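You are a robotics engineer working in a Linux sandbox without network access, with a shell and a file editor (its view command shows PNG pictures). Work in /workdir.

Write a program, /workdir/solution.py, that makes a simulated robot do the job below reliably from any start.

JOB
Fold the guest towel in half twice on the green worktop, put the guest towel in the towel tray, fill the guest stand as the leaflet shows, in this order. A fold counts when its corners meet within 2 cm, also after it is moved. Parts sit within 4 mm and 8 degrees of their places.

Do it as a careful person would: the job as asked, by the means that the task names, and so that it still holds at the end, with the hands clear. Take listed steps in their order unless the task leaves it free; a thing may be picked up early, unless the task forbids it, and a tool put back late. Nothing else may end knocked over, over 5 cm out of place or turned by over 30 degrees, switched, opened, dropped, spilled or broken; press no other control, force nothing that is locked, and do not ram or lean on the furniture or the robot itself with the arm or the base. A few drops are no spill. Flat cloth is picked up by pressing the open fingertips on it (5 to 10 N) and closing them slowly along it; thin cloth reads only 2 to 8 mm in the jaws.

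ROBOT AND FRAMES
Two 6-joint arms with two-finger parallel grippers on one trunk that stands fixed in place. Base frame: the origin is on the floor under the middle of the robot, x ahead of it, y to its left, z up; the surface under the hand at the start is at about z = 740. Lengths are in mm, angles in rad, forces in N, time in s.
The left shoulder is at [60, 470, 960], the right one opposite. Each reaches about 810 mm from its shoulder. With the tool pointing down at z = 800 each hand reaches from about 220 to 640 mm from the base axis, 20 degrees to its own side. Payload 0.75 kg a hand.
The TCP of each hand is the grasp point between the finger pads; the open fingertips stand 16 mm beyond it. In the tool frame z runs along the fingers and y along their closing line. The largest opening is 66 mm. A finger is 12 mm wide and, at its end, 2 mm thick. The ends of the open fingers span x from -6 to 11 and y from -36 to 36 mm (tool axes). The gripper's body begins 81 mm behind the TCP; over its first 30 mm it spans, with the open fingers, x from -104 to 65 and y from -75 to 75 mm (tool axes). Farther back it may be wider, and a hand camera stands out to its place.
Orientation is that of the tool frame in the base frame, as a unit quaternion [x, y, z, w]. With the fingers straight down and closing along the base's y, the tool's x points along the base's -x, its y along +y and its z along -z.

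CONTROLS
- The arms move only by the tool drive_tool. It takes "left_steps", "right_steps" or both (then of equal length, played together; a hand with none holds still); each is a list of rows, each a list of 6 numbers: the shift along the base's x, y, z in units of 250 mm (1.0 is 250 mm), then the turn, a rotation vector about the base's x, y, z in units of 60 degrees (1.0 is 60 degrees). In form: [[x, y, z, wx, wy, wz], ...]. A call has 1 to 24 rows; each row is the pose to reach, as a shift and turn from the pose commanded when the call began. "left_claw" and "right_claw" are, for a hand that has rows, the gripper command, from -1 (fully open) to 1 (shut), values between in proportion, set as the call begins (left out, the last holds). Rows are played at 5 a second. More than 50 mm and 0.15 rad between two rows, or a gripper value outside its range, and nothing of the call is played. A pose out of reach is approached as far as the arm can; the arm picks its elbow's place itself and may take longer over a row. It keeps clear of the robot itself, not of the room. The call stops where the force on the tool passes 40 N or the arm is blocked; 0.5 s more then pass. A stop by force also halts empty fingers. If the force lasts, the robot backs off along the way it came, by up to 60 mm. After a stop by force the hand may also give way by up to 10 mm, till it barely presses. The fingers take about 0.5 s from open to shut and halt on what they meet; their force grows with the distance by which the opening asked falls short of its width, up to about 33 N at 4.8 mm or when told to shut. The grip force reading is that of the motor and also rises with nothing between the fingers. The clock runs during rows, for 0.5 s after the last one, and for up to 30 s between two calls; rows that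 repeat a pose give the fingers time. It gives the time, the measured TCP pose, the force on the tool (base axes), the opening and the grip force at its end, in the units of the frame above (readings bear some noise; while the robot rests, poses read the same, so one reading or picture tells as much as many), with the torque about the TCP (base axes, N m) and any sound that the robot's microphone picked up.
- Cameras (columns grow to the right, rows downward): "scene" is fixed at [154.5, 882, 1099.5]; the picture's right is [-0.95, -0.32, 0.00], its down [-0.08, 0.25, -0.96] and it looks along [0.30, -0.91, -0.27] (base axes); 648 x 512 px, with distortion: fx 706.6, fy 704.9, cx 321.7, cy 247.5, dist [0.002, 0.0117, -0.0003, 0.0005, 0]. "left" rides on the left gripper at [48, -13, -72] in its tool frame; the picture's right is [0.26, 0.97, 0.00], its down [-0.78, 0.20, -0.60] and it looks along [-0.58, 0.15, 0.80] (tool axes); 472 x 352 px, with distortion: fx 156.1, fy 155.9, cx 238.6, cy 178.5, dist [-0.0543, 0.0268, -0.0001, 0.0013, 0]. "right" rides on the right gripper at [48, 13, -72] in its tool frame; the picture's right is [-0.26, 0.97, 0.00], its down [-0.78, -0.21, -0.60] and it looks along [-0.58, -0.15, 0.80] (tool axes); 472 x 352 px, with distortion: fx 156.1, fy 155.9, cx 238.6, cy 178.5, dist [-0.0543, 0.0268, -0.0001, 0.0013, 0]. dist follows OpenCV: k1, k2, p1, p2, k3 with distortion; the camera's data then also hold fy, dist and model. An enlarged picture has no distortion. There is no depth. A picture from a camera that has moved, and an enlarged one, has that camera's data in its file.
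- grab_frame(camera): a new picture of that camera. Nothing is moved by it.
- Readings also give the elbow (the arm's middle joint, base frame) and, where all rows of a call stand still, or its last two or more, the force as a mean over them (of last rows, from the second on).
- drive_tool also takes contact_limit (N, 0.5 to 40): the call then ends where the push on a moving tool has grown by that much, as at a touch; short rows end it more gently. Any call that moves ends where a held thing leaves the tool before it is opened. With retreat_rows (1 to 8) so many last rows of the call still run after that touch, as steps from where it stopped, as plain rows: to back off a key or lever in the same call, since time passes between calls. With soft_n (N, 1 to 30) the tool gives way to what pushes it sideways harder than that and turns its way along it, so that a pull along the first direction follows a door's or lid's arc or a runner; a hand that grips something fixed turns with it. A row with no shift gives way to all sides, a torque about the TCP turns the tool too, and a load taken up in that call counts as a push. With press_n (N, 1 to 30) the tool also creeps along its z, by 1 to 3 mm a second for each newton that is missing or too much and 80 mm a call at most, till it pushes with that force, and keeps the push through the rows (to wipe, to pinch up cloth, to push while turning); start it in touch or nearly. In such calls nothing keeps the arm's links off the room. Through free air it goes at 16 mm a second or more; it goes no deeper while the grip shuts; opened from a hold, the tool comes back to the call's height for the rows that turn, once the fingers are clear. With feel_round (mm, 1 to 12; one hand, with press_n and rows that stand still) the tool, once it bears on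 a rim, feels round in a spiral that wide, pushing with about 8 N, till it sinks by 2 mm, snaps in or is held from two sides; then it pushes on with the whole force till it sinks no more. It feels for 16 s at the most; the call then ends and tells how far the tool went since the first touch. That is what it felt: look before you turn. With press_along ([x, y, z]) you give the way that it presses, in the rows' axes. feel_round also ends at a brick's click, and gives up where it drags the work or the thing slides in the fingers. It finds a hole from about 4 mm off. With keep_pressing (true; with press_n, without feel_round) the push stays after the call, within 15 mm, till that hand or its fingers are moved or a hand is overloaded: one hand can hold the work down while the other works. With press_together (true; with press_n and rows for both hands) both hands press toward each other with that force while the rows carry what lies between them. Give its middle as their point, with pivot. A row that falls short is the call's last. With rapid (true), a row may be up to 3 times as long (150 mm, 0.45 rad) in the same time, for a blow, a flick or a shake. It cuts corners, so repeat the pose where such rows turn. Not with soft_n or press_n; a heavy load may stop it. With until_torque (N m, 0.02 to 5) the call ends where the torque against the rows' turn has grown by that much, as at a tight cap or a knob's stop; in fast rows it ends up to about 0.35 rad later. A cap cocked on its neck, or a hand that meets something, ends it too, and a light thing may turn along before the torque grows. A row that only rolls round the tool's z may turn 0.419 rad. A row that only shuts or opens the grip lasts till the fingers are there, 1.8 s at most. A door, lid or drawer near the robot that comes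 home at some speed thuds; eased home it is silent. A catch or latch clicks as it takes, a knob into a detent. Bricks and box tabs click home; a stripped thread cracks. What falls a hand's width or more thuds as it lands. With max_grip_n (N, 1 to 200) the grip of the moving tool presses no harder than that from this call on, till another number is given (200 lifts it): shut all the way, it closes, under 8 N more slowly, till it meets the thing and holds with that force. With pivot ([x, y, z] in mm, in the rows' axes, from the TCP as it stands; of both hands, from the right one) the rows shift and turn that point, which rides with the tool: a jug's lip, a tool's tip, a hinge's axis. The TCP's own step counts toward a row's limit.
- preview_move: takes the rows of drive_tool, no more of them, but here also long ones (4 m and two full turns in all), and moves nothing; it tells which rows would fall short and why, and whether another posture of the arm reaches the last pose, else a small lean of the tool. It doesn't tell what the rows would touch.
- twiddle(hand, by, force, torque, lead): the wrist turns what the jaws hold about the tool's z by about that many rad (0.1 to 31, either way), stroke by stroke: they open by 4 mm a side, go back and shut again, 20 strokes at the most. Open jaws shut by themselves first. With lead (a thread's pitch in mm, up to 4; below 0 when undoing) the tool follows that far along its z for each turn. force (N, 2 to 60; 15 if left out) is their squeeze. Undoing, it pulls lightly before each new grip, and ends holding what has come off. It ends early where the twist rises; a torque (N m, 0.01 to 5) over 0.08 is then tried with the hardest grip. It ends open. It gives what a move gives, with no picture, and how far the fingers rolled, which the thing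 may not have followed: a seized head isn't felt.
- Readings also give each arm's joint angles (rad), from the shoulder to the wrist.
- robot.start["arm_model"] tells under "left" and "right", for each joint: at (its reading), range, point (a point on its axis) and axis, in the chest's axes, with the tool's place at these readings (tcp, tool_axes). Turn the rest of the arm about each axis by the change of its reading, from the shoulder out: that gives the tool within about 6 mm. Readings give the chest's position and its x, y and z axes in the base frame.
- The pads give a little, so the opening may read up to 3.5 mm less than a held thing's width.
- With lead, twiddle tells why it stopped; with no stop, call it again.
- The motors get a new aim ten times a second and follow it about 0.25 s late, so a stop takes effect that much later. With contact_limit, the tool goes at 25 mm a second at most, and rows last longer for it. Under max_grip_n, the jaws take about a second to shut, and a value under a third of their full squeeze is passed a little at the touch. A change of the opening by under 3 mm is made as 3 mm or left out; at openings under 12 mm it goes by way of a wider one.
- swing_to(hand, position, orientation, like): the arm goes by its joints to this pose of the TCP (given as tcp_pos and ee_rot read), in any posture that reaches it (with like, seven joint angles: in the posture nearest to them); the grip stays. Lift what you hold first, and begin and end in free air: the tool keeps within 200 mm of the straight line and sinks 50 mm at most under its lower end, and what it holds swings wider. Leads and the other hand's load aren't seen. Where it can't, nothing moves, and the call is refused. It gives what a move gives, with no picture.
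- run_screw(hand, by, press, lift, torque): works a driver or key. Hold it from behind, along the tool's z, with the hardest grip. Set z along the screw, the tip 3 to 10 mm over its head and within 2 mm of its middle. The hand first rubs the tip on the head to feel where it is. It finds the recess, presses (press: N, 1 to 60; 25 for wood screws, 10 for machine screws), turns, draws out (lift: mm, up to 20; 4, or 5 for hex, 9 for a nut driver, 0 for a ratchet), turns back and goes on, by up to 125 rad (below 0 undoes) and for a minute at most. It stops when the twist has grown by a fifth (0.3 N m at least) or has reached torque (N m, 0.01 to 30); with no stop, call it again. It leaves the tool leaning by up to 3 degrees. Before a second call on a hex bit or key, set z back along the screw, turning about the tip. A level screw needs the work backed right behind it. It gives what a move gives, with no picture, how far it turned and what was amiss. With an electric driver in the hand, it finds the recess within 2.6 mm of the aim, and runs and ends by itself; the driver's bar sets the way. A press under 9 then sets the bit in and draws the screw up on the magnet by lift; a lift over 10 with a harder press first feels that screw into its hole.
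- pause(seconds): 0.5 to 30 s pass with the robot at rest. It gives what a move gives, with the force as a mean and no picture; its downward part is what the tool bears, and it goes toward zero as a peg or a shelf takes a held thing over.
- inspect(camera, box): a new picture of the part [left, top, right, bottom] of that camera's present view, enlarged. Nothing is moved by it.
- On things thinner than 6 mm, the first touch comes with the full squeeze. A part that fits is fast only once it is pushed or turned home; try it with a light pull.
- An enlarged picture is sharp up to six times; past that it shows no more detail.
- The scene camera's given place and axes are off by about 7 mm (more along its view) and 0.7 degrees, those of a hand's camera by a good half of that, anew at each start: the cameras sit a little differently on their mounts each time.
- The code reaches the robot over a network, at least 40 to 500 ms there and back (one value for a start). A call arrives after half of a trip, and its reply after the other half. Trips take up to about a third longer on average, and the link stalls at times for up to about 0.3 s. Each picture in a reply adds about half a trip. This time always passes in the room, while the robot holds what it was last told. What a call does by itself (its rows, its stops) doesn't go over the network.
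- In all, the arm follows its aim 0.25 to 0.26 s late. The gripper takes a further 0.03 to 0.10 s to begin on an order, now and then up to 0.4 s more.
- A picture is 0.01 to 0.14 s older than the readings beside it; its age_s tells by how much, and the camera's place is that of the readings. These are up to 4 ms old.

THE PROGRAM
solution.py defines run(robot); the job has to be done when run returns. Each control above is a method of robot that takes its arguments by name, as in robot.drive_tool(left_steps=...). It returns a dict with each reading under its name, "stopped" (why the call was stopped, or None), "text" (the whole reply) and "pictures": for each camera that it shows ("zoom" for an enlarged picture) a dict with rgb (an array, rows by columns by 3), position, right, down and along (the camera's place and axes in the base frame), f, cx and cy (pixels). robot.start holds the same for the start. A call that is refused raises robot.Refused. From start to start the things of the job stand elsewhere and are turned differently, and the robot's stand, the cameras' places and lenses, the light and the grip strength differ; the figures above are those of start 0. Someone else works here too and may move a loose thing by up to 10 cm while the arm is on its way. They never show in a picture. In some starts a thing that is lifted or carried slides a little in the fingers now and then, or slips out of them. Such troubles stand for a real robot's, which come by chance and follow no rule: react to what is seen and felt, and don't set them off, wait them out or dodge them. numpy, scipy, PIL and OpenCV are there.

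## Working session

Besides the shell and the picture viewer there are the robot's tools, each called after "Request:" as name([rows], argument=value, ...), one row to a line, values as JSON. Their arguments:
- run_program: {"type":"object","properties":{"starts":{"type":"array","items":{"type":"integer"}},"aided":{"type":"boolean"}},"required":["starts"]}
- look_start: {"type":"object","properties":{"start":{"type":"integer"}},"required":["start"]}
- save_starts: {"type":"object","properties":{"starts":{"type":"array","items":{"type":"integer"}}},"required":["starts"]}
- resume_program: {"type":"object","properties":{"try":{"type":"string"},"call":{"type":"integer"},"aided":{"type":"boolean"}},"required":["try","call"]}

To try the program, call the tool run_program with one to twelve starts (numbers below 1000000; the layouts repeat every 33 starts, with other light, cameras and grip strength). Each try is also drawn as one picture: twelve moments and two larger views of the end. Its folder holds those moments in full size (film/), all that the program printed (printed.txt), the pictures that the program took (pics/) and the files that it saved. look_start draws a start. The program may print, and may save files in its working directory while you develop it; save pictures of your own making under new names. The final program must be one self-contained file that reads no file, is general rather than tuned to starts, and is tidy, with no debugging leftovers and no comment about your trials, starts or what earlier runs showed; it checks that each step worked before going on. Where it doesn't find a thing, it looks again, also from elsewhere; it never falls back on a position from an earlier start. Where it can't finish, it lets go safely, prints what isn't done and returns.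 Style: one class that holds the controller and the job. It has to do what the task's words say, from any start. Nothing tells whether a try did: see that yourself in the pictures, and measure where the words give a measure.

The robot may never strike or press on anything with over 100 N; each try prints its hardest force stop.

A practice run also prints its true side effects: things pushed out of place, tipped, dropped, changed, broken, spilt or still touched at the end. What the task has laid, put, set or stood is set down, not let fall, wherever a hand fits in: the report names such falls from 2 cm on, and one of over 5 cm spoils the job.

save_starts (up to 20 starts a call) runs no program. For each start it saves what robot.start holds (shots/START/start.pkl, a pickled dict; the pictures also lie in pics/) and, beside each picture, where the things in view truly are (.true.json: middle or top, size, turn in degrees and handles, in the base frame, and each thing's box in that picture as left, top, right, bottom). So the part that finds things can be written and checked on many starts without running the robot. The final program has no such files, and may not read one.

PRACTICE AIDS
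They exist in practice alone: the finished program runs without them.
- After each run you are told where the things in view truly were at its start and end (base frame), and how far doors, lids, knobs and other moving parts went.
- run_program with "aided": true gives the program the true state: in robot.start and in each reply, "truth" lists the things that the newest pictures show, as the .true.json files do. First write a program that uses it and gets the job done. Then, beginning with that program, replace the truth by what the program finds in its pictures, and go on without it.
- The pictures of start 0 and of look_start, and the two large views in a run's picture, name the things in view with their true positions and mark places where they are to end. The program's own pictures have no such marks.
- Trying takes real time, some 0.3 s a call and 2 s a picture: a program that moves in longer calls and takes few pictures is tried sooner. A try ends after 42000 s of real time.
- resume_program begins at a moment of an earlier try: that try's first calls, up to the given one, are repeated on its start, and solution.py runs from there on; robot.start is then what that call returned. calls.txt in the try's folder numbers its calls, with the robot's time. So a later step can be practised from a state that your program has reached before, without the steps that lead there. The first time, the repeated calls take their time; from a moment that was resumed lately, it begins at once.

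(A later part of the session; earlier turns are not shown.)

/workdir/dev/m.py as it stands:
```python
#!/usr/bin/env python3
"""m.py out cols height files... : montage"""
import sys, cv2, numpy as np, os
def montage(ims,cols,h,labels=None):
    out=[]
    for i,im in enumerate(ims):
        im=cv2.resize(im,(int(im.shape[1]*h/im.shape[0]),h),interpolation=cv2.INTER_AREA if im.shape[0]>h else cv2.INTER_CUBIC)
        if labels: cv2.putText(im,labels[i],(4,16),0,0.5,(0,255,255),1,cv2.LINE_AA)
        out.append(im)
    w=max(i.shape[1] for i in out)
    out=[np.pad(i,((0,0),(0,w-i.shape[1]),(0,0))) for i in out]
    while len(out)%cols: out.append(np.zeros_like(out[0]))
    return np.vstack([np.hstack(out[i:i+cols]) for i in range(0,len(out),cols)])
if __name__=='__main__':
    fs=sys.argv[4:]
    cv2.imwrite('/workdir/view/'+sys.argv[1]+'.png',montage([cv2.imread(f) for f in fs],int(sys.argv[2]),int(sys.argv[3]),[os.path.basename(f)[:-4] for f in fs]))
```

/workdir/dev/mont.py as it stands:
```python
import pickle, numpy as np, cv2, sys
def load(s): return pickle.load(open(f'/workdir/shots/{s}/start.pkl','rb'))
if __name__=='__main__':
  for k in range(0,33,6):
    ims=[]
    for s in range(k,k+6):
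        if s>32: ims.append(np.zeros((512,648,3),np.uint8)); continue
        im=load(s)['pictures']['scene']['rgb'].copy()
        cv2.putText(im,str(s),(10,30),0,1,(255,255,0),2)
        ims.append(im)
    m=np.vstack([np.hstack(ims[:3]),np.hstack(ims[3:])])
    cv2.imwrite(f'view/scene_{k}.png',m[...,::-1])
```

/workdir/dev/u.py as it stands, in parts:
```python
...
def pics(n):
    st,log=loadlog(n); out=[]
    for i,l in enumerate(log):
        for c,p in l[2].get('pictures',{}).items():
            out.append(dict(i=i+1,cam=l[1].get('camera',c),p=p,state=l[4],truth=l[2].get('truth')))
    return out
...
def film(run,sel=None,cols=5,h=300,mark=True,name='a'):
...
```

Request:
run_program(starts=[0,2,3,7,10,13,18,21,26,28,30,32], aided=true)

```text
start 0: the program ran to its end; ended at 50 s after 41 calls; force stops 0; side effects: none; picture: runs/008_start0/film.png
truly, at the start (base frame, mm): guest towel middle [406.0, -287.0, 763.0], its own corners [[317.0, -277.0, 743.0], [398.0, -348.0, 743.0], [534.0, -352.0, 743.0], [334.0, -262.0, 794.0]], 23% lying open; green worktop top [523.0, -185.0, 740.0], turned -95.0 degrees; towel tray top [449.0, -515.0, 744.0], turned -78.0 degrees; cotton pot middle [439.0, 362.0, 761.0], turned 60.0 degrees; guest tumbler middle [310.0, 209.0, 776.0], turned -147.0 degrees; wrapped guest soap middle [461.0, 6.0, 754.0], turned -21.0 degrees; blue miniature middle [390.0, 217.0, 777.0], turned 98.0 degrees; yellow miniature middle [547.0, 297.0, 777.0], turned 77.0 degrees; red miniature middle [405.0, -116.0, 777.0], turned 121.0 degrees; purple miniature middle [345.0, -40.0, 777.0], turned -80.0 degrees; pot lid middle [336.0, 31.0, 747.0], turned -104.0 degrees; tumbler cover middle [291.0, -111.0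, 747.0], turned -107.0 degrees; guest stand middle [492.0, 164.0, 751.0], turned -95.0 degrees; leaflet middle [707.0, 96.0, 873.0], turned -103.0 degrees
truly, at the end (base frame, mm): guest towel middle [406.0, -287.0, 763.0], its own corners [[317.0, -277.0, 743.0], [398.0, -348.0, 743.0], [534.0, -352.0, 743.0], [334.0, -262.0, 794.0]], 23% lying open; green worktop top [523.0, -185.0, 740.0], turned -95.0 degrees; towel tray top [449.0, -515.0, 744.0], turned -78.0 degrees; cotton pot middle [439.0, 362.0, 761.0], turned 60.0 degrees; guest tumbler middle [310.0, 209.0, 776.0], turned -147.0 degrees; wrapped guest soap middle [461.0, 6.0, 754.0], turned -21.0 degrees; blue miniature middle [390.0, 217.0, 777.0], turned 98.0 degrees; yellow miniature middle [547.0, 297.0, 777.0], turned 77.0 degrees; red miniature middle [405.0, -116.0, 777.0], turned 121.0 degrees; purple miniature middle [345.0, -40.0, 777.0], turned -80.0 degrees; pot lid middle [336.0, 31.0, 747.0], turned -104.0 degrees; tumbler cover middle [291.0, -111.0, 747.0], turned -107.0 degrees; towel tray middle [449.0, -515.0, 752.0], turned -78.0 degrees; guest stand middle [492.0, 164.0, 751.0], turned -95.0 degrees

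start 2: the program ran to its end; ended at 41 s after 41 calls; force stops 0; side effects: none; picture: runs/008_start2/film.png
truly, at the start (base frame, mm): guest towel middle [461.0, -57.0, 763.0], its own corners [[373.0, -38.0, 743.0], [450.0, -124.0, 743.0], [573.0, -151.0, 743.0], [384.0, -25.0, 770.0]], 24% lying open; green worktop top [620.0, -25.0, 740.0], turned -95.0 degrees; cotton pot middle [507.0, 516.0, 761.0], turned -97.0 degrees; guest tumbler middle [439.0, 387.0, 776.0], turned 172.0 degrees; wrapped guest soap middle [489.0, 176.0, 754.0], turned -27.0 degrees; blue miniature middle [361.0, 386.0, 777.0], turned -118.0 degrees; yellow miniature middle [453.0, 458.0, 777.0], turned 13.0 degrees; red miniature middle [432.0, 164.0, 777.0], turned 4.0 degrees; purple miniature middle [371.0, 38.0, 777.0], turned -26.0 degrees; pot lid middle [351.0, 284.0, 747.0], turned 122.0 degrees; tumbler cover middle [325.0, 139.0, 747.0], turned -111.0 degrees; guest stand middle [586.0, 324.0, 751.0], turned -95.0 degrees
truly, at the end (base frame, mm): guest towel middle [461.0, -57.0, 763.0], its own corners [[373.0, -38.0, 743.0], [450.0, -124.0, 743.0], [573.0, -151.0, 743.0], [384.0, -25.0, 770.0]], 24% lying open; green worktop top [620.0, -25.0, 740.0], turned -95.0 degrees; towel tray top [550.0, -430.0, 744.0], turned -68.0 degrees; cotton pot middle [507.0, 516.0, 761.0], turned -97.0 degrees; guest tumbler middle [469.0, 345.0, 776.0], turned 171.0 degrees; wrapped guest soap middle [489.0, 176.0, 754.0], turned -27.0 degrees; blue miniature middle [361.0, 386.0, 777.0], turned -118.0 degrees; yellow miniature middle [453.0, 458.0, 777.0], turned 13.0 degrees; red miniature middle [432.0, 164.0, 777.0], turned 4.0 degrees; pot lid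 middle [351.0, 284.0, 747.0], turned 122.0 degrees; tumbler cover middle [325.0, 139.0, 747.0], turned -111.0 degrees; towel tray middle [550.0, -430.0, 752.0], turned -68.0 degrees; guest stand middle [586.0, 324.0, 751.0], turned -95.0 degrees

start 3: the program ran to its end; ended at 52 s after 39 calls; force stops 0; side effects: none; picture: runs/008_start3/film.png
truly, at the start (base frame, mm): guest towel middle [350.0, -191.0, 764.0], its own corners [[278.0, -198.0, 743.0], [363.0, -255.0, 743.0], [498.0, -218.0, 743.0], [274.0, -187.0, 797.0]], 23% lying open; green worktop top [558.0, -110.0, 740.0], turned -88.0 degrees; cotton pot middle [273.0, 176.0, 761.0], turned 0.0 degrees; guest tumbler middle [331.0, 344.0, 776.0], turned -80.0 degrees; wrapped guest soap middle [564.0, -67.0, 754.0], turned -83.0 degrees; blue miniature middle [498.0, 38.0, 777.0], turned -5.0 degrees; yellow miniature middle [381.0, 426.0, 777.0], turned -95.0 degrees; red miniature middle [387.0, 219.0, 777.0], turned 82.0 degrees; purple miniature middle [293.0, 43.0, 777.0], turned 64.0 degrees; pot lid middle [272.0, -59.0, 747.0], turned 155.0 degrees; tumbler cover middle [476.0, -47.0, 747.0], turned -95.0 degrees; guest stand middle [485.0, 232.0, 751.0], turned -88.0 degrees
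truly, at the end (base frame, mm): guest towel middle [350.0, -191.0, 764.0], its own corners [[278.0, -198.0, 743.0], [363.0, -255.0, 743.0], [498.0, -218.0, 743.0], [274.0, -187.0, 797.0]], 23% lying open; green worktop top [558.0, -110.0, 740.0], turned -88.0 degrees; towel tray top [482.0, -489.0, 744.0], turned -69.0 degrees; cotton pot middle [273.0, 176.0, 761.0], turned 0.0 degrees; guest tumbler middle [331.0, 344.0, 776.0], turned -80.0 degrees; wrapped guest soap middle [564.0, -67.0, 754.0], turned -83.0 degrees; blue miniature middle [498.0, 38.0, 777.0], turned -5.0 degrees; yellow miniature middle [381.0, 426.0, 777.0], turned -95.0 degrees; red miniature middle [387.0, 219.0, 777.0], turned 82.0 degrees; purple miniature middle [293.0, 43.0, 777.0], turned 64.0 degrees; pot lid middle [272.0, -59.0, 747.0], turned 155.0 degrees; tumbler cover middle [476.0, -47.0, 747.0], turned -95.0 degrees; towel tray middle [482.0, -489.0, 752.0], turned -69.0 degrees; guest stand middle [485.0, 232.0, 751.0], turned -88.0 degrees; leaflet middle [747.0, 58.0, 873.0], turned -97.0 degrees

start 7: the program ran to its end; ended at 51 s after 39 calls; force stops 0; side effects: none; picture: runs/008_start7/film.png
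truly, at the start (base frame, mm): guest towel middle [533.0, -177.0, 765.0], its own corners [[442.0, -166.0, 743.0], [518.0, -240.0, 743.0], [657.0, -255.0, 743.0], [459.0, -150.0, 796.0]], 23% lying open; towel tray top [421.0, -571.0, 744.0], turned -116.0 degrees; cotton pot middle [499.0, 203.0, 761.0], turned -177.0 degrees; guest tumbler middle [390.0, 152.0, 776.0], turned 24.0 degrees; wrapped guest soap middle [563.0, -65.0, 754.0], turned -69.0 degrees; blue miniature middle [556.0, -5.0, 777.0], turned 51.0 degrees; yellow miniature middle [560.0, 393.0, 777.0], turned -89.0 degrees; red miniature middle [367.0, -85.0, 777.0], turned -34.0 degrees; purple miniature middle [490.0, 86.0, 777.0], turned 91.0 degrees; pot lid middle [392.0, 340.0, 747.0], turned -6.0 degrees; tumbler cover middle [452.0, -21.0, 747.0], turned 133.0 degrees; guest stand middle [610.0, 187.0, 751.0], turned -94.0 degrees
truly, at the end (base frame, mm): guest towel middle [533.0, -177.0, 765.0], its own corners [[442.0, -166.0, 743.0], [518.0, -240.0, 743.0], [657.0, -255.0, 743.0], [459.0, -150.0, 796.0]], 23% lying open; green worktop top [644.0, -161.0, 740.0], turned -94.0 degrees; towel tray top [421.0, -571.0, 744.0], turned -116.0 degrees; cotton pot middle [499.0, 203.0, 761.0], turned -177.0 degrees; guest tumbler middle [390.0, 152.0, 776.0], turned 24.0 degrees; wrapped guest soap middle [563.0, -65.0, 754.0], turned -69.0 degrees; blue miniature middle [556.0, -5.0, 777.0], turned 51.0 degrees; yellow miniature middle [560.0, 393.0, 777.0], turned -89.0 degrees; purple miniature middle [490.0, 86.0, 777.0], turned 91.0 degrees; pot lid middle [392.0, 340.0, 747.0], turned -6.0 degrees; tumbler cover middle [452.0, -21.0, 747.0], turned 133.0 degrees; leaflet middle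 [856.0, -22.0, 873.0], turned -84.0 degrees; towel tray middle [421.0, -571.0, 752.0], turned -116.0 degrees; guest stand middle [610.0, 187.0, 751.0], turned -94.0 degrees

start 10: the program ran to its end; ended at 42 s after 41 calls; force stops 0; side effects: none; picture: runs/008_start10/film.png
truly, at the start (base frame, mm): guest towel middle [476.0, -231.0, 763.0], its own corners [[387.0, -217.0, 743.0], [466.0, -293.0, 743.0], [593.0, -313.0, 743.0], [403.0, -239.0, 799.0]], 23% lying open; green worktop top [648.0, -191.0, 740.0], turned -94.0 degrees; towel tray top [558.0, -526.0, 744.0], turned -120.0 degrees; cotton pot middle [376.0, 237.0, 761.0], turned 20.0 degrees; guest tumbler middle [479.0, 166.0, 776.0], turned -140.0 degrees; wrapped guest soap middle [558.0, -121.0, 754.0], turned 82.0 degrees; blue miniature middle [358.0, 120.0, 777.0], turned -158.0 degrees; yellow miniature middle [570.0, -18.0, 777.0], turned 8.0 degrees; red miniature middle [411.0, 66.0, 777.0], turned 4.0 degrees; purple miniature middle [358.0, 66.0, 777.0], turned 132.0 degrees; pot lid middle [624.0, 338.0, 747.0], turned 63.0 degrees; tumbler cover middle [450.0, -87.0, 747.0], turned -161.0 degrees; guest stand middle [613.0, 158.0, 751.0], turned -94.0 degrees
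truly, at the end (base frame, mm): guest towel middle [476.0, -231.0, 763.0], its own corners [[387.0, -217.0, 743.0], [466.0, -293.0, 743.0], [593.0, -313.0, 743.0], [403.0, -239.0, 799.0]], 23% lying open; green worktop top [648.0, -191.0, 740.0], turned -94.0 degrees; towel tray top [558.0, -526.0, 744.0], turned -120.0 degrees; cotton pot middle [376.0, 237.0, 761.0], turned 20.0 degrees; guest tumbler middle [479.0, 166.0, 776.0], turned -140.0 degrees; wrapped guest soap middle [558.0, -121.0, 754.0], turned 82.0 degrees; blue miniature middle [358.0, 120.0, 777.0], turned -158.0 degrees; yellow miniature middle [570.0, -18.0, 777.0], turned 8.0 degrees; red miniature middle [411.0, 66.0, 777.0], turned 4.0 degrees; purple miniature middle [358.0, 66.0, 777.0], turned 132.0 degrees; pot lid middle [624.0, 338.0, 747.0], turned 63.0 degrees; tumbler cover middle [450.0, -87.0, 747.0], turned -161.0 degrees; towel tray middle [558.0, -526.0, 752.0], turned -120.0 degrees; leaflet middle [796.0, 61.0, 873.0], turned -95.0 degrees; guest stand middle [613.0, 158.0, 751.0], turned -94.0 degrees

start 13: the program ran to its end; ended at 65 s after 41 calls; force stops 0; side effects: none; picture: runs/008_start13/film.png
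truly, at the start (base frame, mm): guest towel middle [526.0, -65.0, 764.0], its own corners [[439.0, -71.0, 743.0], [530.0, -128.0, 743.0], [669.0, -106.0, 743.0], [451.0, -52.0, 793.0]], 22% lying open; green worktop top [635.0, -13.0, 740.0], turned -84.0 degrees; towel tray top [533.0, -426.0, 744.0], turned -75.0 degrees; cotton pot middle [420.0, 552.0, 761.0], turned 41.0 degrees; guest tumbler middle [337.0, 380.0, 776.0], turned 130.0 degrees; wrapped guest soap middle [498.0, 28.0, 754.0], turned -79.0 degrees; blue miniature middle [501.0, 521.0, 777.0], turned -132.0 degrees; yellow miniature middle [560.0, 64.0, 777.0], turned -8.0 degrees; red miniature middle [433.0, 347.0, 777.0], turned -16.0 degrees; purple miniature middle [347.0, 543.0, 777.0], turned 172.0 degrees; pot lid middle [400.0, 184.0, 747.0], turned 20.0 degrees; tumbler cover middle [352.0, 18.0, 747.0], turned 141.0 degrees; guest stand middle [540.0, 325.0, 751.0], turned -84.0 degrees; leaflet middle [816.0, 192.0, 873.0], turned -93.0 degrees
truly, at the end (base frame, mm): guest towel middle [526.0, -65.0, 764.0], its own corners [[439.0, -71.0, 743.0], [530.0, -128.0, 743.0], [669.0, -106.0, 743.0], [451.0, -52.0, 793.0]], 22% lying open; green worktop top [635.0, -13.0, 740.0], turned -84.0 degrees; towel tray top [533.0, -426.0, 744.0], turned -75.0 degrees; cotton pot middle [420.0, 552.0, 761.0], turned 41.0 degrees; guest tumbler middle [337.0, 380.0, 776.0], turned 130.0 degrees; wrapped guest soap middle [498.0, 28.0, 754.0], turned -79.0 degrees; blue miniature middle [501.0, 521.0, 777.0], turned -132.0 degrees; yellow miniature middle [560.0, 64.0, 777.0], turned -8.0 degrees; red miniature middle [433.0, 347.0, 777.0], turned -16.0 degrees; purple miniature middle [347.0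, 543.0, 777.0], turned 172.0 degrees; pot lid middle [400.0, 184.0, 747.0], turned 20.0 degrees; tumbler cover middle [352.0, 18.0, 747.0], turned 141.0 degrees; leaflet middle [816.0, 192.0, 873.0], turned -93.0 degrees; guest stand middle [540.0, 325.0, 751.0], turned -84.0 degrees; towel tray middle [533.0, -426.0, 752.0], turned -75.0 degrees

start 18: the program ran to its end; ended at 51 s after 39 calls; force stops 0; side effects: none; picture: runs/008_start18/film.png
truly, at the start (base frame, mm): guest towel middle [505.0, -383.0, 763.0], its own corners [[414.0, -363.0, 743.0], [517.0, -442.0, 762.0], [642.0, -469.0, 756.0], [414.0, -387.0, 763.0]], 25% lying open; green worktop top [597.0, -287.0, 740.0], turned -91.0 degrees; towel tray top [435.0, -548.0, 744.0], turned -91.0 degrees; cotton pot middle [407.0, -106.0, 761.0], turned -113.0 degrees; guest tumbler middle [384.0, 33.0, 776.0], turned -74.0 degrees; wrapped guest soap middle [584.0, -112.0, 754.0], turned 93.0 degrees; blue miniature middle [523.0, 246.0, 777.0], turned 123.0 degrees; yellow miniature middle [285.0, 278.0, 777.0], turned -123.0 degrees; red miniature middle [332.0, -107.0, 777.0], turned -37.0 degrees; purple miniature middle [395.0, -38.0, 777.0], turned 57.0 degrees; pot lid middle [592.0, -274.0, 747.0], turned 130.0 degrees; tumbler cover middle [329.0, -253.0, 747.0], turned -75.0 degrees; guest stand middle [540.0, 59.0, 751.0], turned -91.0 degrees; towel tray middle [435.0, -548.0, 752.0], turned -91.0 degrees
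truly, at the end (base frame, mm): guest towel middle [505.0, -383.0, 763.0], its own corners [[414.0, -363.0, 743.0], [517.0, -442.0, 762.0], [642.0, -469.0, 756.0], [414.0, -387.0, 763.0]], 25% lying open; green worktop top [597.0, -287.0, 740.0], turned -91.0 degrees; towel tray top [435.0, -548.0, 744.0], turned -91.0 degrees; cotton pot middle [407.0, -106.0, 761.0], turned -113.0 degrees; guest tumbler middle [384.0, 33.0, 776.0], turned -74.0 degrees; wrapped guest soap middle [584.0, -112.0, 754.0], turned 93.0 degrees; blue miniature middle [523.0, 246.0, 777.0], turned 123.0 degrees; yellow miniature middle [285.0, 278.0, 777.0], turned -123.0 degrees; red miniature middle [332.0, -107.0, 777.0], turned -37.0 degrees; pot lid middle [592.0, -274.0, 747.0], turned 130.0 degrees; tumbler cover middle [329.0, -253.0, 747.0], turned -75.0 degrees; towel tray middle [435.0, -548.0, 752.0], turned -91.0 degrees; leaflet middle [822.0, -143.0, 873.0], turned -89.0 degrees; guest stand middle [540.0, 59.0, 751.0], turned -91.0 degrees

start 21: the program ran to its end; ended at 39 s after 41 calls; force stops 0; side effects: none; picture: runs/008_start21/film.png
truly, at the start (base frame, mm): guest towel middle [515.0, -156.0, 763.0], its own corners [[428.0, -161.0, 743.0], [521.0, -216.0, 743.0], [655.0, -197.0, 743.0], [439.0, -146.0, 794.0]], 23% lying open; green worktop top [636.0, -122.0, 740.0], turned -84.0 degrees; towel tray top [535.0, -450.0, 744.0], turned -95.0 degrees; cotton pot middle [395.0, 297.0, 761.0], turned 123.0 degrees; guest tumbler middle [475.0, 426.0, 776.0], turned -58.0 degrees; wrapped guest soap middle [372.0, -82.0, 754.0], turned 73.0 degrees; blue miniature middle [517.0, 60.0, 777.0], turned -42.0 degrees; yellow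 miniature middle [262.0, 292.0, 777.0], turned 66.0 degrees; red miniature middle [457.0, 32.0, 777.0], turned 169.0 degrees; purple miniature middle [333.0, 371.0, 777.0], turned -130.0 degrees; pot lid middle [348.0, 124.0, 747.0], turned -101.0 degrees; tumbler cover middle [334.0, 5.0, 747.0], turned -52.0 degrees; guest stand middle [539.0, 215.0, 751.0], turned -84.0 degrees
truly, at the end (base frame, mm): guest towel middle [515.0, -156.0, 763.0], its own corners [[428.0, -161.0, 743.0], [521.0, -216.0, 743.0], [655.0, -197.0, 743.0], [439.0, -146.0, 794.0]], 23% lying open; green worktop top [636.0, -122.0, 740.0], turned -84.0 degrees; towel tray top [535.0, -450.0, 744.0], turned -95.0 degrees; cotton pot middle [395.0, 297.0, 761.0], turned 123.0 degrees; guest tumbler middle [475.0, 426.0, 776.0], turned -58.0 degrees; wrapped guest soap middle [372.0, -82.0, 754.0], turned 73.0 degrees; blue miniature middle [517.0, 60.0, 777.0], turned -42.0 degrees; yellow miniature middle [262.0, 292.0, 777.0], turned 66.0 degrees; red miniature middle [457.0, 32.0, 777.0], turned 169.0 degrees; purple miniature middle [333.0, 371.0, 777.0], turned -130.0 degrees; pot lid middle [348.0, 124.0, 747.0], turned -101.0 degrees; tumbler cover middle [334.0, 5.0, 747.0], turned -52.0 degrees; towel tray middle [535.0, -450.0, 752.0], turned -95.0 degrees; leaflet middle [833.0, 61.0, 873.0], turned -74.0 degrees; guest stand middle [539.0, 215.0, 751.0], turned -84.0 degrees

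start 26: the program ran to its end; ended at 39 s after 41 calls; force stops 0; side effects: none; picture: runs/008_start26/film.png
truly, at the start (base frame, mm): guest towel middle [439.0, -75.0, 763.0], its own corners [[365.0, -78.0, 743.0], [445.0, -143.0, 743.0], [572.0, -131.0, 743.0], [358.0, -71.0, 789.0]], 24% lying open; green worktop top [619.0, -27.0, 740.0], turned -90.0 degrees; towel tray top [525.0, -449.0, 744.0], turned -115.0 degrees; cotton pot middle [380.0, 329.0, 761.0], turned 121.0 degrees; guest tumbler middle [321.0, 441.0, 776.0], turned 13.0 degrees; wrapped guest soap middle [306.0, 125.0, 754.0], turned 5.0 degrees; blue miniature middle [459.0, 252.0, 777.0], turned 17.0 degrees; yellow miniature middle [471.0, 111.0, 777.0], turned -98.0 degrees; red miniature middle [568.0, 473.0, 777.0], turned -111.0 degrees; purple miniature middle [635.0, 154.0, 777.0], turned 58.0 degrees; pot lid middle [579.0, 43.0, 747.0], turned -33.0 degrees; tumbler cover middle [392.0, 126.0, 747.0], turned -57.0 degrees; guest stand middle [559.0, 318.0, 751.0], turned -90.0 degrees; leaflet middle [855.0, 158.0, 873.0], turned -94.0 degrees
truly, at the end (base frame, mm): guest towel middle [439.0, -75.0, 763.0], its own corners [[365.0, -78.0, 743.0], [445.0, -143.0, 743.0], [572.0, -131.0, 743.0], [358.0, -71.0, 789.0]], 24% lying open; green worktop top [619.0, -27.0, 740.0], turned -90.0 degrees; towel tray top [525.0, -449.0, 744.0], turned -115.0 degrees; cotton pot middle [380.0, 329.0, 761.0], turned 121.0 degrees; guest tumbler middle [321.0, 441.0, 776.0], turned 13.0 degrees; wrapped guest soap middle [306.0, 125.0, 754.0], turned 5.0 degrees; blue miniature middle [459.0, 252.0, 777.0], turned 17.0 degrees; yellow miniature middle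 [471.0, 111.0, 777.0], turned -98.0 degrees; red miniature middle [568.0, 473.0, 777.0], turned -111.0 degrees; purple miniature middle [635.0, 154.0, 777.0], turned 58.0 degrees; pot lid middle [579.0, 43.0, 747.0], turned -33.0 degrees; tumbler cover middle [392.0, 126.0, 747.0], turned -57.0 degrees; towel tray middle [525.0, -449.0, 752.0], turned -115.0 degrees; guest stand middle [559.0, 318.0, 751.0], turned -90.0 degrees; leaflet middle [855.0, 158.0, 873.0], turned -94.0 degrees

start 28: the program ran to its end; ended at 54 s after 39 calls; force stops 0; side effects: none; picture: runs/008_start28/film.png
truly, at the start (base frame, mm): guest towel middle [523.0, -252.0, 763.0], its own corners [[432.0, -242.0, 743.0], [515.0, -315.0, 743.0], [650.0, -328.0, 743.0], [445.0, -224.0, 787.0]], 24% lying open; green worktop top [609.0, -174.0, 740.0], turned -90.0 degrees; cotton pot middle [447.0, -22.0, 761.0], turned -8.0 degrees; guest tumbler middle [433.0, 287.0, 776.0], turned -66.0 degrees; wrapped guest soap middle [582.0, -99.0, 754.0], turned -91.0 degrees; blue miniature middle [345.0, 412.0, 777.0], turned -166.0 degrees; yellow miniature middle [404.0, 207.0, 777.0], turned -82.0 degrees; red miniature middle [334.0, 133.0, 777.0], turned -118.0 degrees; purple miniature middle [300.0, 301.0, 777.0], turned 30.0 degrees; pot lid middle [443.0, 87.0, 747.0], turned -102.0 degrees; tumbler cover middle [344.0, -130.0, 747.0], turned -125.0 degrees; guest stand middle [550.0, 171.0, 751.0], turned -90.0 degrees; towel tray middle [509.0, -555.0, 752.0], turned -84.0 degrees
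truly, at the end (base frame, mm): guest towel middle [523.0, -252.0, 763.0], its own corners [[432.0, -242.0, 743.0], [515.0, -315.0, 743.0], [650.0, -328.0, 743.0], [445.0, -224.0, 787.0]], 24% lying open; green worktop top [609.0, -174.0, 740.0], turned -90.0 degrees; towel tray top [509.0, -555.0, 744.0], turned -84.0 degrees; cotton pot middle [447.0, -22.0, 761.0], turned -8.0 degrees; guest tumbler middle [433.0, 287.0, 776.0], turned -66.0 degrees; wrapped guest soap middle [582.0, -99.0, 754.0], turned -91.0 degrees; blue miniature middle [345.0, 412.0, 777.0], turned -166.0 degrees; red miniature middle [334.0, 133.0, 777.0], turned -118.0 degrees; purple miniature middle [300.0, 301.0, 777.0], turned 30.0 degrees; pot lid middle [443.0, 87.0, 747.0], turned -102.0 degrees; tumbler cover middle [344.0, -130.0, 747.0], turned -125.0 degrees; towel tray middle [509.0, -555.0, 752.0], turned -84.0 degrees; guest stand middle [550.0, 171.0, 751.0], turned -90.0 degrees

start 30: the program ran to its end; ended at 45 s after 39 calls; force stops 0; side effects: none; picture: runs/008_start30/film.png
truly, at the start (base frame, mm): guest towel middle [491.0, -161.0, 765.0], its own corners [[405.0, -172.0, 743.0], [499.0, -225.0, 743.0], [629.0, -200.0, 743.0], [415.0, -169.0, 800.0]], 23% lying open; green worktop top [591.0, -87.0, 740.0], turned -83.0 degrees; towel tray top [558.0, -392.0, 744.0], turned -101.0 degrees; cotton pot middle [327.0, 422.0, 761.0], turned 61.0 degrees; guest tumbler middle [273.0, 120.0, 776.0], turned 103.0 degrees; wrapped guest soap middle [469.0, 446.0, 754.0], turned 82.0 degrees; blue miniature middle [264.0, 344.0, 777.0], turned 14.0 degrees; yellow miniature middle [312.0, 55.0, 777.0], turned 124.0 degrees; red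 miniature middle [548.0, -23.0, 777.0], turned 139.0 degrees; purple miniature middle [324.0, 188.0, 777.0], turned -102.0 degrees; pot lid middle [441.0, 59.0, 747.0], turned -53.0 degrees; tumbler cover middle [324.0, 266.0, 747.0], turned 107.0 degrees; guest stand middle [490.0, 249.0, 751.0], turned -83.0 degrees; leaflet middle [699.0, 232.0, 873.0], turned -78.0 degrees
truly, at the end (base frame, mm): guest towel middle [491.0, -161.0, 765.0], its own corners [[405.0, -172.0, 743.0], [499.0, -225.0, 743.0], [629.0, -200.0, 743.0], [415.0, -169.0, 800.0]], 23% lying open; green worktop top [591.0, -87.0, 740.0], turned -83.0 degrees; towel tray top [558.0, -392.0, 744.0], turned -101.0 degrees; cotton pot middle [327.0, 422.0, 761.0], turned 61.0 degrees; guest tumbler middle [273.0, 120.0, 776.0], turned 103.0 degrees; wrapped guest soap middle [469.0, 446.0, 754.0], turned 82.0 degrees; blue miniature middle [264.0, 344.0, 777.0], turned 14.0 degrees; yellow miniature middle [312.0, 55.0, 777.0], turned 124.0 degrees; red miniature middle [548.0, -23.0, 777.0], turned 139.0 degrees; purple miniature middle [324.0, 188.0, 777.0], turned -102.0 degrees; pot lid middle [441.0, 59.0, 747.0], turned -53.0 degrees; tumbler cover middle [324.0, 266.0, 747.0], turned 107.0 degrees; towel tray middle [558.0, -392.0, 752.0], turned -101.0 degrees; guest stand middle [490.0, 249.0, 751.0], turned -83.0 degrees; leaflet middle [699.0, 232.0, 873.0], turned -78.0 degrees

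start 32: the program ran to its end; ended at 37 s after 39 calls; force stops 0; side effects: none; picture: runs/008_start32/film.png
truly, at the start (base frame, mm): guest towel middle [529.0, -159.0, 764.0], its own corners [[440.0, -163.0, 743.0], [534.0, -222.0, 743.0], [674.0, -202.0, 743.0], [451.0, -142.0, 794.0]], 23% lying open; green worktop top [634.0, -107.0, 740.0], turned -89.0 degrees; towel tray top [502.0, -429.0, 744.0], turned -60.0 degrees; cotton pot middle [374.0, 180.0, 761.0], turned 121.0 degrees; guest tumbler middle [450.0, -9.0, 776.0], turned 143.0 degrees; wrapped guest soap middle [546.0, 31.0, 754.0], turned -15.0 degrees; blue miniature middle [572.0, -35.0, 777.0], turned -107.0 degrees; yellow miniature middle [454.0, 87.0, 777.0], turned 80.0 degrees; red miniature middle [458.0, 253.0, 777.0], turned -4.0 degrees; purple miniature middle [307.0, 343.0, 777.0], turned -116.0 degrees; pot lid middle [348.0, -124.0, 747.0], turned -163.0 degrees; tumbler cover middle [350.0, 16.0, 747.0], turned -103.0 degrees; guest stand middle [566.0, 237.0, 751.0], turned -89.0 degrees; towel tray middle [502.0, -429.0, 752.0], turned -60.0 degrees
truly, at the end (base frame, mm): guest towel middle [529.0, -159.0, 764.0], its own corners [[440.0, -163.0, 743.0], [534.0, -222.0, 743.0], [674.0, -202.0, 743.0], [451.0, -142.0, 794.0]], 23% lying open; green worktop top [634.0, -107.0, 740.0], turned -89.0 degrees; towel tray top [502.0, -429.0, 744.0], turned -60.0 degrees; cotton pot middle [374.0, 180.0, 761.0], turned 121.0 degrees; guest tumbler middle [450.0, -9.0, 776.0], turned 143.0 degrees; wrapped guest soap middle [546.0, 31.0, 754.0], turned -15.0 degrees; blue miniature middle [572.0, -35.0, 777.0], turned -107.0 degrees; yellow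 miniature middle [454.0, 87.0, 777.0], turned 80.0 degrees; red miniature middle [458.0, 253.0, 777.0], turned -4.0 degrees; purple miniature middle [307.0, 343.0, 777.0], turned -116.0 degrees; pot lid middle [348.0, -124.0, 747.0], turned -163.0 degrees; leaflet middle [765.0, 76.0, 873.0], turned -85.0 degrees; towel tray middle [502.0, -429.0, 752.0], turned -60.0 degrees; guest stand middle [566.0, 237.0, 751.0], turned -89.0 degrees
```

```bash
cd /workdir/dev && cat > c1.py <<'E'
from u import *
from mont import load
from scipy.ndimage import gaussian_filter
def feat(rgb):
    L=np.log(cv2.GaussianBlur(rgb.astype(np.float32),(0,0),0.8)+3)
    return np.dstack([L[...,0]-L[...,1],L[...,2]-L[...,1],L.mean(2)])
def table(F):
    f=F[::3,::3].reshape(-1,3); m=(f[:,0]<-0.1)&(f[:,0]>-0.6)&(f[:,1]<0.03)&(f[:,1]>-0.4)&(f[:,2]>3.7)
    t=np.median(f[m],0)
    for _ in range(3):
        m=(np.abs(f-t)<[0.06,0.06,0.5]).all(1); t=np.median(f[m],0)
    return t,m.mean()
if __name__=='__main__':
  D={}; TT=[]
  for s in range(33):
    d=load(s)
    for c,p in d['pictures'].items():
        F=feat(p['rgb']); t,fr=table(F); TT.append((*t,fr))
        for th in json.load(open(f'../shots/{s}/pics/000_{c}.true.json'))['things']:
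            if 'box' not in th: continue
            l,tp,r,b=th['box']; w,h=r-l,b-tp
            if min(w,h)<10: continue
            D.setdefault(th['name'],[]).append((F[tp+h//4:b-h//4,l+w//4:r-w//4]-t).reshape(-1,3))
  TT=np.array(TT); print(np.percentile(TT,[0,5,50,95,100],axis=0))
  for n,v in D.items():
    m=np.array([np.median(a,0) for a in v]); print(n,len(v),np.percentile(m,[8,50,92],axis=0).T.round(2).tolist())
  # scatter
  im=np.zeros((900,1800,3),np.uint8); cols={'guest towel':(255,128,0),'blue miniature':(60,100,255),'yellow miniature':(255,255,0),'red miniature':(255,0,0),'purple miniature':(200,0,255),'wrapped guest soap':(0,255,0),'guest tumbler':(255,255,255),'cotton pot':(255,200,160),'tumbler cover':(0,220,220),'pot lid':(110,110,110),'guest stand':(150,110,30),'towel tray':(180,180,255)}
  rng=np.random.default_rng(0)
  for n,v in D.items():
    if n not in cols: continue
    a=np.vstack([x[rng.integers(len(x),size=60)] for x in v])
    for q in a:
        cv2.circle(im,(int(330+q[0]*280),int(400-q[1]*280)),1,cols[n],-1); cv2.circle(im,(int(1230+q[0]*280),int(400-q[2]*280)),1,cols[n],-1)
  for k in np.arange(-1.5,2.1,0.5):
    for x0 in(330,1230): cv2.line(im,(int(x0+k*280),0),(int(x0+k*280),900),(60,60,60) if k else (130,130,130))
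    cv2.line(im,(0,int(400-k*280)),(1800,int(400-k*280)),(60,60,60) if k else (130,130,130))
  cv2.imwrite('../view/a.png',im[...,::-1])
E
python3 c1.py; python3 -c "
from u import *
P=pics('8_13'); print(P[0]['truth'][:3])
from c1 import *
for q in P: print(q['i'],q['cam'],*table(feat(q['p']['rgb'])))" | cut -c1-700
```

```text
[[-0.28 -0.24  4.33  0.09]
 [-0.23 -0.2   4.52  0.23]
 [-0.17 -0.15  4.68  0.3 ]
 [-0.12 -0.09  4.86  0.4 ]
 [-0.09 -0.06  4.98  0.46]]
guest towel 99 [[nan, nan, nan], [nan, nan, nan], [nan, nan, nan]]
cotton pot 81 [[nan, nan, nan], [nan, nan, nan], [nan, nan, nan]]
guest tumbler 82 [[nan, nan, nan], [nan, nan, nan], [nan, nan, nan]]
wrapped guest soap 73 [[nan, nan, nan], [nan, nan, nan], [nan, nan, nan]]
blue miniature 72 [[nan, nan, nan], [nan, nan, nan], [nan, nan, nan]]
yellow miniature 79 [[nan, nan, nan], [nan, nan, nan], [nan, nan, nan]]
red miniature 81 [[nan, nan, nan], [nan, nan, nan], [nan, nan, nan]]
purple miniature 79 [[nan, nan, nan], [nan, nan, nan], [nan, nan, nan]]
pot lid 87 [[nan, nan, nan], [nan, nan, nan], [nan, nan, nan]]
tumbler cover 97 [[nan, nan, nan], [nan, nan, nan], [nan, nan, nan]]
guest stand 96 [[0.3, 0.41, 0.42], [-0.4, -0.38, -0.26], [-0.51, -0.1, -0.03]]
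leaflet 30 [[0.15, 0.19, 0.2], [0.06, 0.08, 0.1], [-1.49, 0.19, 0.36]]
towel tray 29 [[nan, nan, nan], [nan, nan, nan], [nan, nan, nan]]
[{'name': 'guest towel', 'centre': [526.0, -65.0, 764.0], 'corners': [[425.0, -125.0, 743.0], [669.0, -106.0, 743.0], [667.0, -75.0, 757.0], [456.0, 5.0, 745.0]], 'top_z': 799.0, 'own_corners': [[439.0, -71.0, 743.0], [530.0, -128.0, 743.0], [669.0, -106.0, 743.0], [451.0, -52.0, 793.0]], 'lies_open': 0.22}, {'name': 'green worktop', 'top': [635.0, -13.0, 740.0], 'size': [1320.0, 730.0], 'yaw': -84.0}, {'name': 'towel tray', 'top': [533.0, -426.0, 744.0], 'size': [202.0, 262.0], 'yaw': -75.0}]
2 left [-0.17 -0.11  4.67] 0.3105020381892298
3 right [-0.13 -0.15  4.69] 0.2680755202746192
4 scene [-0.13 -0.16  4.55] 0.2886885423435131
6 left [-0.18 -0.12  4.65] 0.5275884453099643
7 right [-0.14 -0.16  4.51] 0.5070864437953045
9 left [-0.18 -0.12  4.7 ] 0.4510981283133182
10 right [-0.14 -0.16  4.6 ] 0.3755815211511414
12 left [-0.18 -0.12  4.81] 0.4110137401276642
13 right [-0.14 -0.16  4.67] 0.2967651195499297
15 left [-0.17 -0.11  4.72] 0.2567582063934778
16 right [-0.14 -0.15  4.62] 0.36542587427590645
18 left [-0.17 -0.12  4.71] 0.30154473288993777
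19 right [-0.14 -0.16  4.64] 0.22489809053851104
21 left [-0.17 -0.11  4.71] 0.410695129800472
22 right [-0.13 -0.15  4.73] 0.3258420939712508
25 left [-0.17 -0.11  4.76] 0.5045591074876636
27 left [-0.17 -0.1   4.77] 0.45483801759279124
29 left [-0.17 -0.11  4.78] 0.2978974468998069
31 left [-0.17 -0.12  4.69] 0.3070692984338125
33 left [-0.17 -0.12  4.78] 0.39884145033254664
35 left [-0.18 -0.12  4.74] 0.2734391761424587
37 left [-0.18 -0.12  4.67] 0.281216477150826
38 left [-0.18 -0.13  4.66] 0.29600778967867575
41 right [-0.14 -0.16  4.64] 0.36290495601802186
numpy/_core/fromnumeric.py:3860: RuntimeWarning: Mean of empty slice.
  return _methods._mean(a, axis=axis, dtype=dtype,
numpy/_core/_methods.py:136: RuntimeWarning: invalid value encountered in divide
  ret = um.true_divide(
Traceback (most recent call last):
  File "/workdir/dev/c1.py", line 32, in <module>
    a=np.vstack([x[rng.integers(len(x),size=60)] for x in v])
                   ~~~~~~~~~~~~^^^^^^^^^^^^^^^^
  File "numpy/random/_generator.pyx", line 677, in numpy.random._generator.Generator.integers
  File "numpy/random/_bounded_integers.pyx", line 1334, in numpy.random._bounded_integers._rand_int64
ValueError: high <= 0
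```

View /workdir/view/a.png

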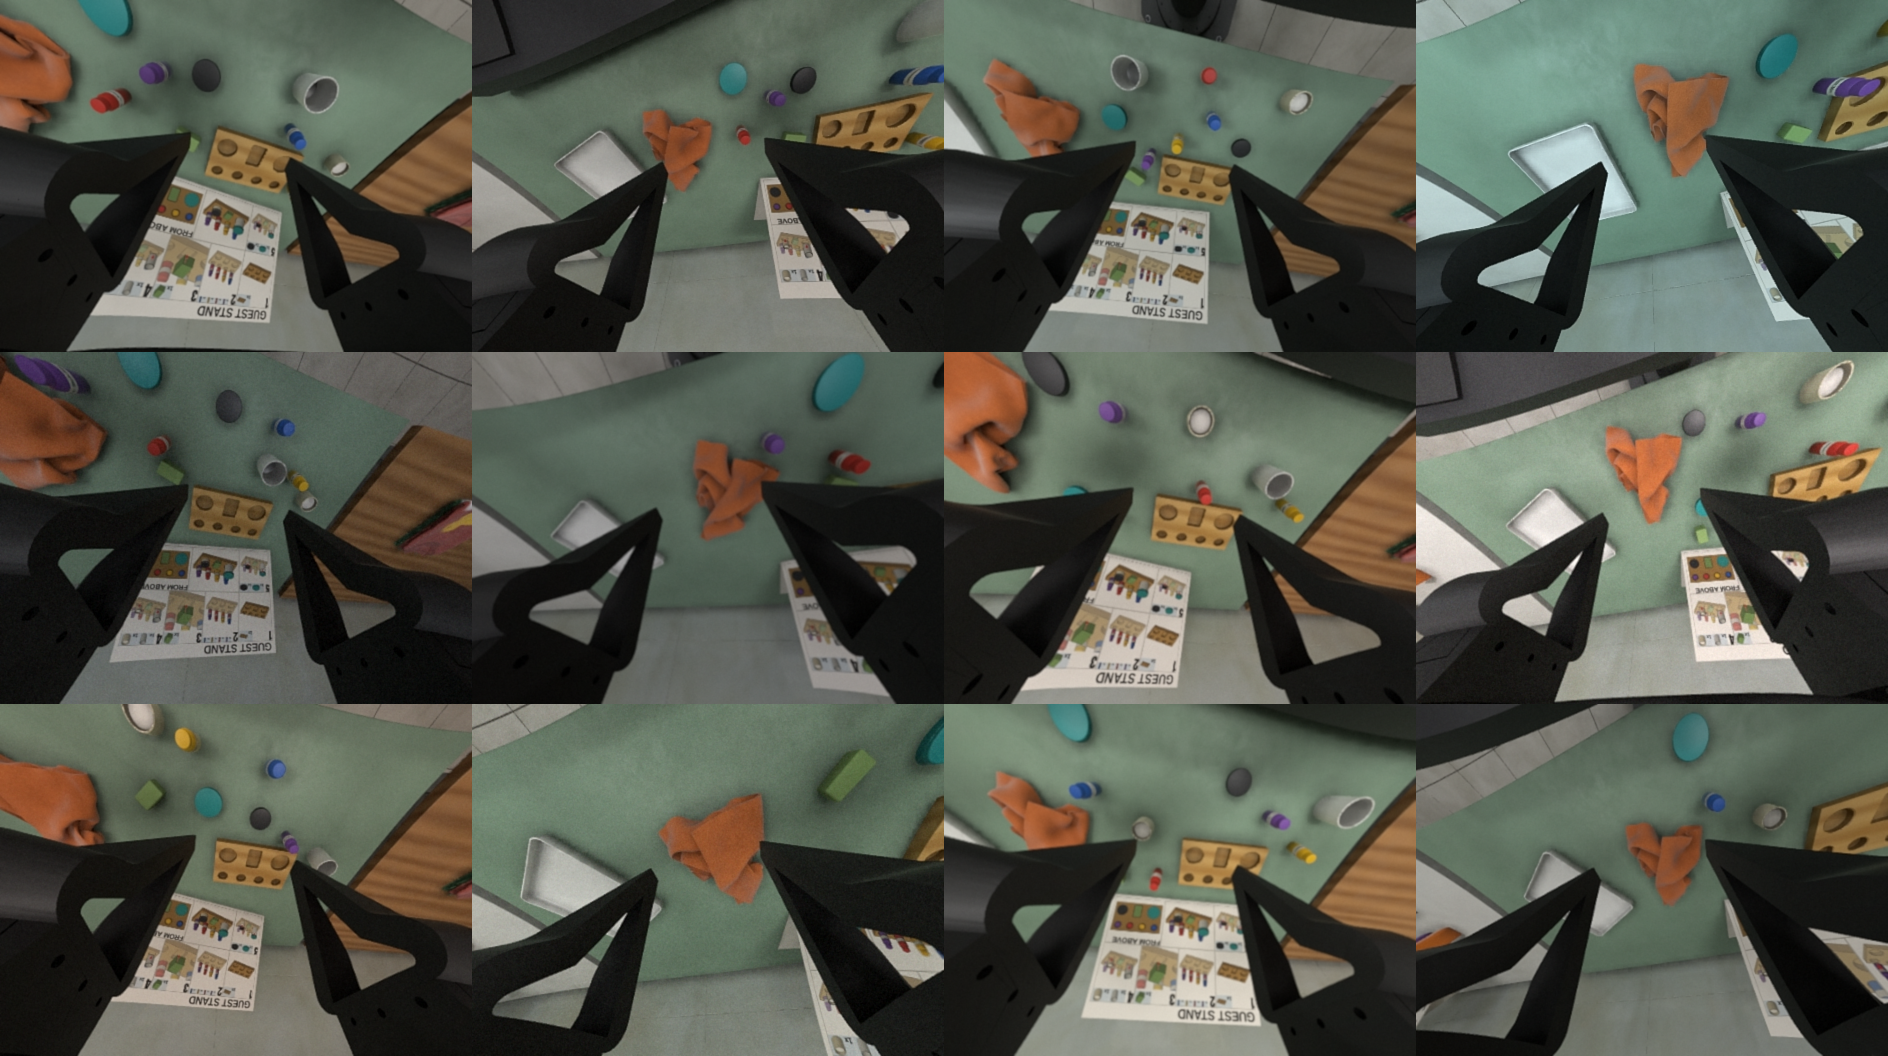

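```bash
cd /workdir/dev && sed -i 's/if min(w,h)<10: continue/if min(w,h)<8 or min(l,tp)<0 or r>F.shape[1] or b>F.shape[0]: continue/' c1.py && python3 c1.py
```

```text
[[-0.28 -0.24  4.33  0.09]
 [-0.23 -0.2   4.52  0.23]
 [-0.17 -0.15  4.68  0.3 ]
 [-0.12 -0.09  4.86  0.4 ]
 [-0.09 -0.06  4.98  0.46]]
guest towel 78 [[0.63, 0.7, 0.73], [-0.38, -0.31, -0.18], [-0.56, -0.25, -0.16]]
cotton pot 73 [[0.16, 0.17, 0.18], [-0.02, 0.09, 0.11], [-0.03, 0.31, 0.49]]
guest tumbler 65 [[0.12, 0.14, 0.16], [0.07, 0.1, 0.11], [-0.45, -0.04, 0.17]]
wrapped guest soap 74 [[-0.05, -0.04, -0.02], [-0.32, -0.31, -0.27], [-0.43, -0.03, 0.09]]
blue miniature 65 [[-0.38, -0.29, -0.05], [0.32, 0.63, 0.69], [-0.72, -0.47, -0.27]]
yellow miniature 68 [[0.27, 0.36, 0.39], [-1.31, -0.97, -0.48], [-0.45, -0.26, -0.04]]
red miniature 72 [[0.53, 1.06, 1.2], [-0.06, -0.01, 0.02], [-0.74, -0.57, -0.3]]
purple miniature 71 [[0.35, 0.45, 0.52], [0.49, 0.66, 0.76], [-0.47, -0.34, -0.18]]
pot lid 82 [[0.12, 0.14, 0.15], [0.14, 0.15, 0.17], [-1.06, -0.88, -0.5]]
tumbler cover 85 [[-0.92, -0.76, -0.51], [0.13, 0.14, 0.15], [-0.49, -0.24, -0.04]]
guest stand 74 [[0.38, 0.41, 0.43], [-0.4, -0.39, -0.32], [-0.45, -0.08, -0.03]]
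leaflet 21 [[0.17, 0.19, 0.2], [0.06, 0.08, 0.1], [-1.33, 0.2, 0.37]]
towel tray 22 [[0.15, 0.16, 0.17], [0.11, 0.12, 0.13], [-1.19, 0.51, 0.61]]
```

View /workdir/view/a.png

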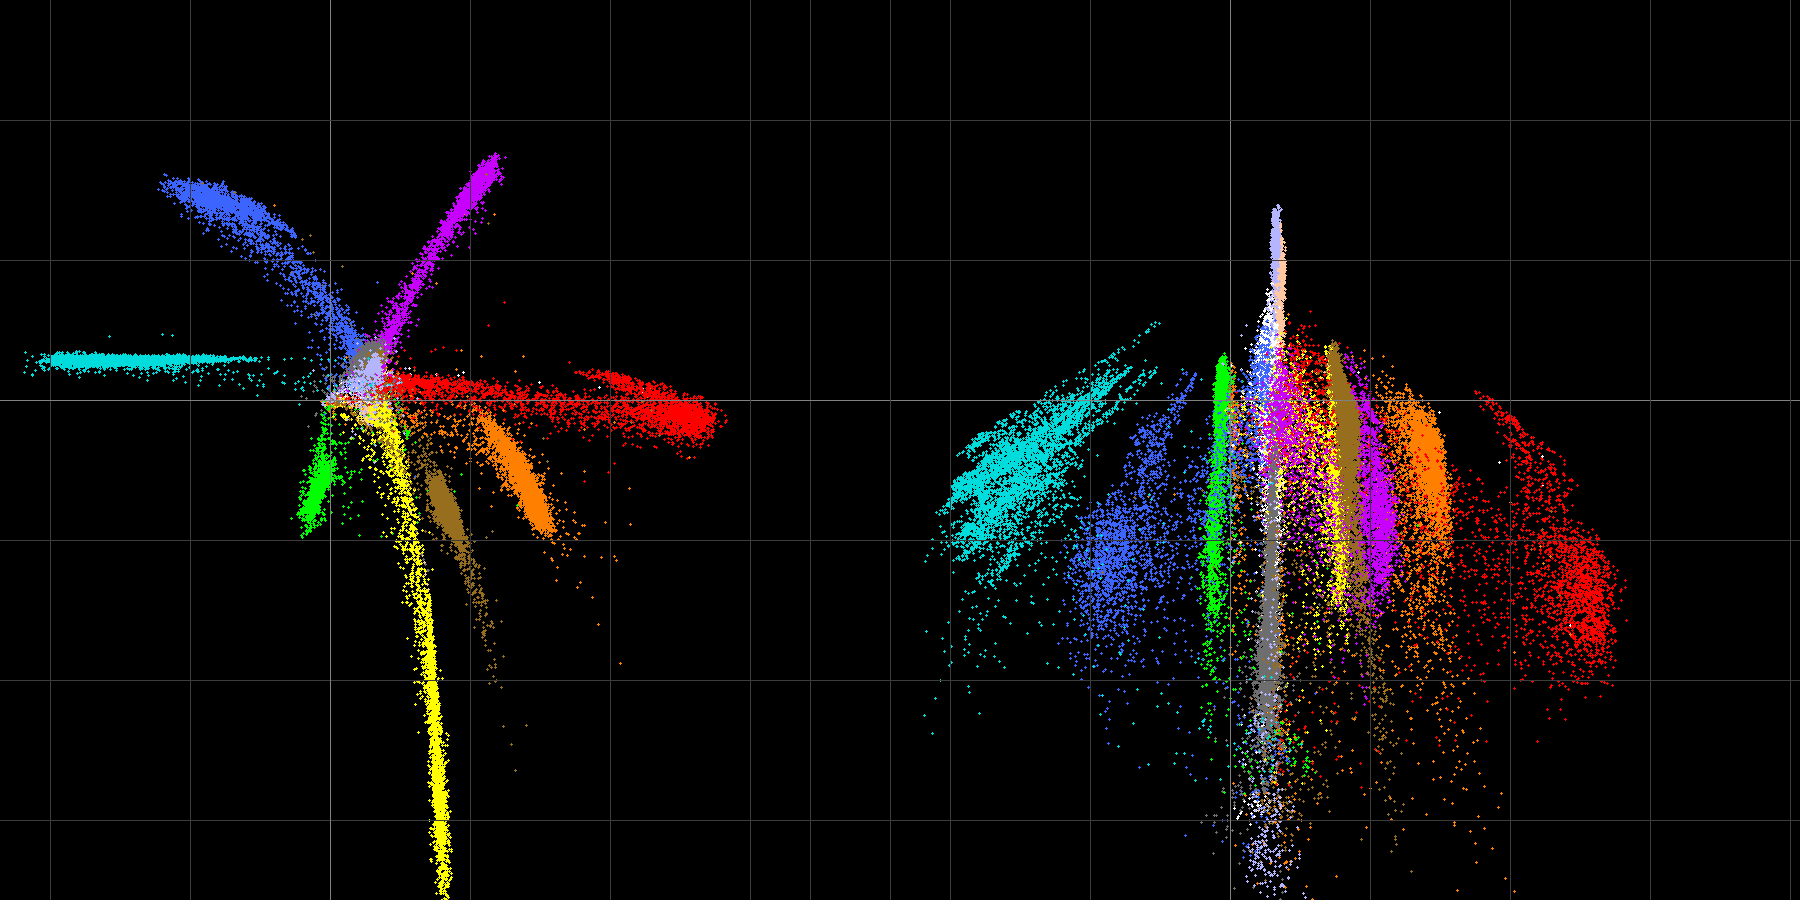

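```bash
cd /workdir/dev && python3 -c "
from u import *
film('8_13',[6,7,9,10,12,13,25,27,29,35,37,38],4,352,False)
print([ (k,v) for k,v in pics('8_13')[3]['p'].items() if k!='rgb'],[ (k,v) for k,v in pics('8_13')[0]['p'].items() if k!='rgb'])
"
```

```text
[('position', array([ 241.4,  318.6, 1067.2])), ('right', array([-0.25,  0.97, -0.04])), ('down', array([0.67, 0.21, 0.71])), ('along', array([ 0.7 ,  0.16, -0.7 ])), ('f', 454.1), ('cx', 244.3), ('cy', 203.7), ('age_s', 0.025), ('png', array([137,  80,  78, ...,  66,  96, 130], shape=(251840,), dtype=uint8))] [('position', array([ 241.4,  318.6, 1067.2])), ('right', array([-0.25,  0.97, -0.04])), ('down', array([0.67, 0.21, 0.71])), ('along', array([ 0.7 ,  0.16, -0.7 ])), ('f', 156.1), ('cx', 238.6), ('cy', 178.5), ('fy', 155.9), ('dist', array([-0.05,  0.03, -0.  ,  0.  ,  0.  ])), ('model', 'radial'), ('age_s', 0.032), ('png', array([137,  80,  78, ...,  66,  96, 130], shape=(255189,), dtype=uint8))]
```

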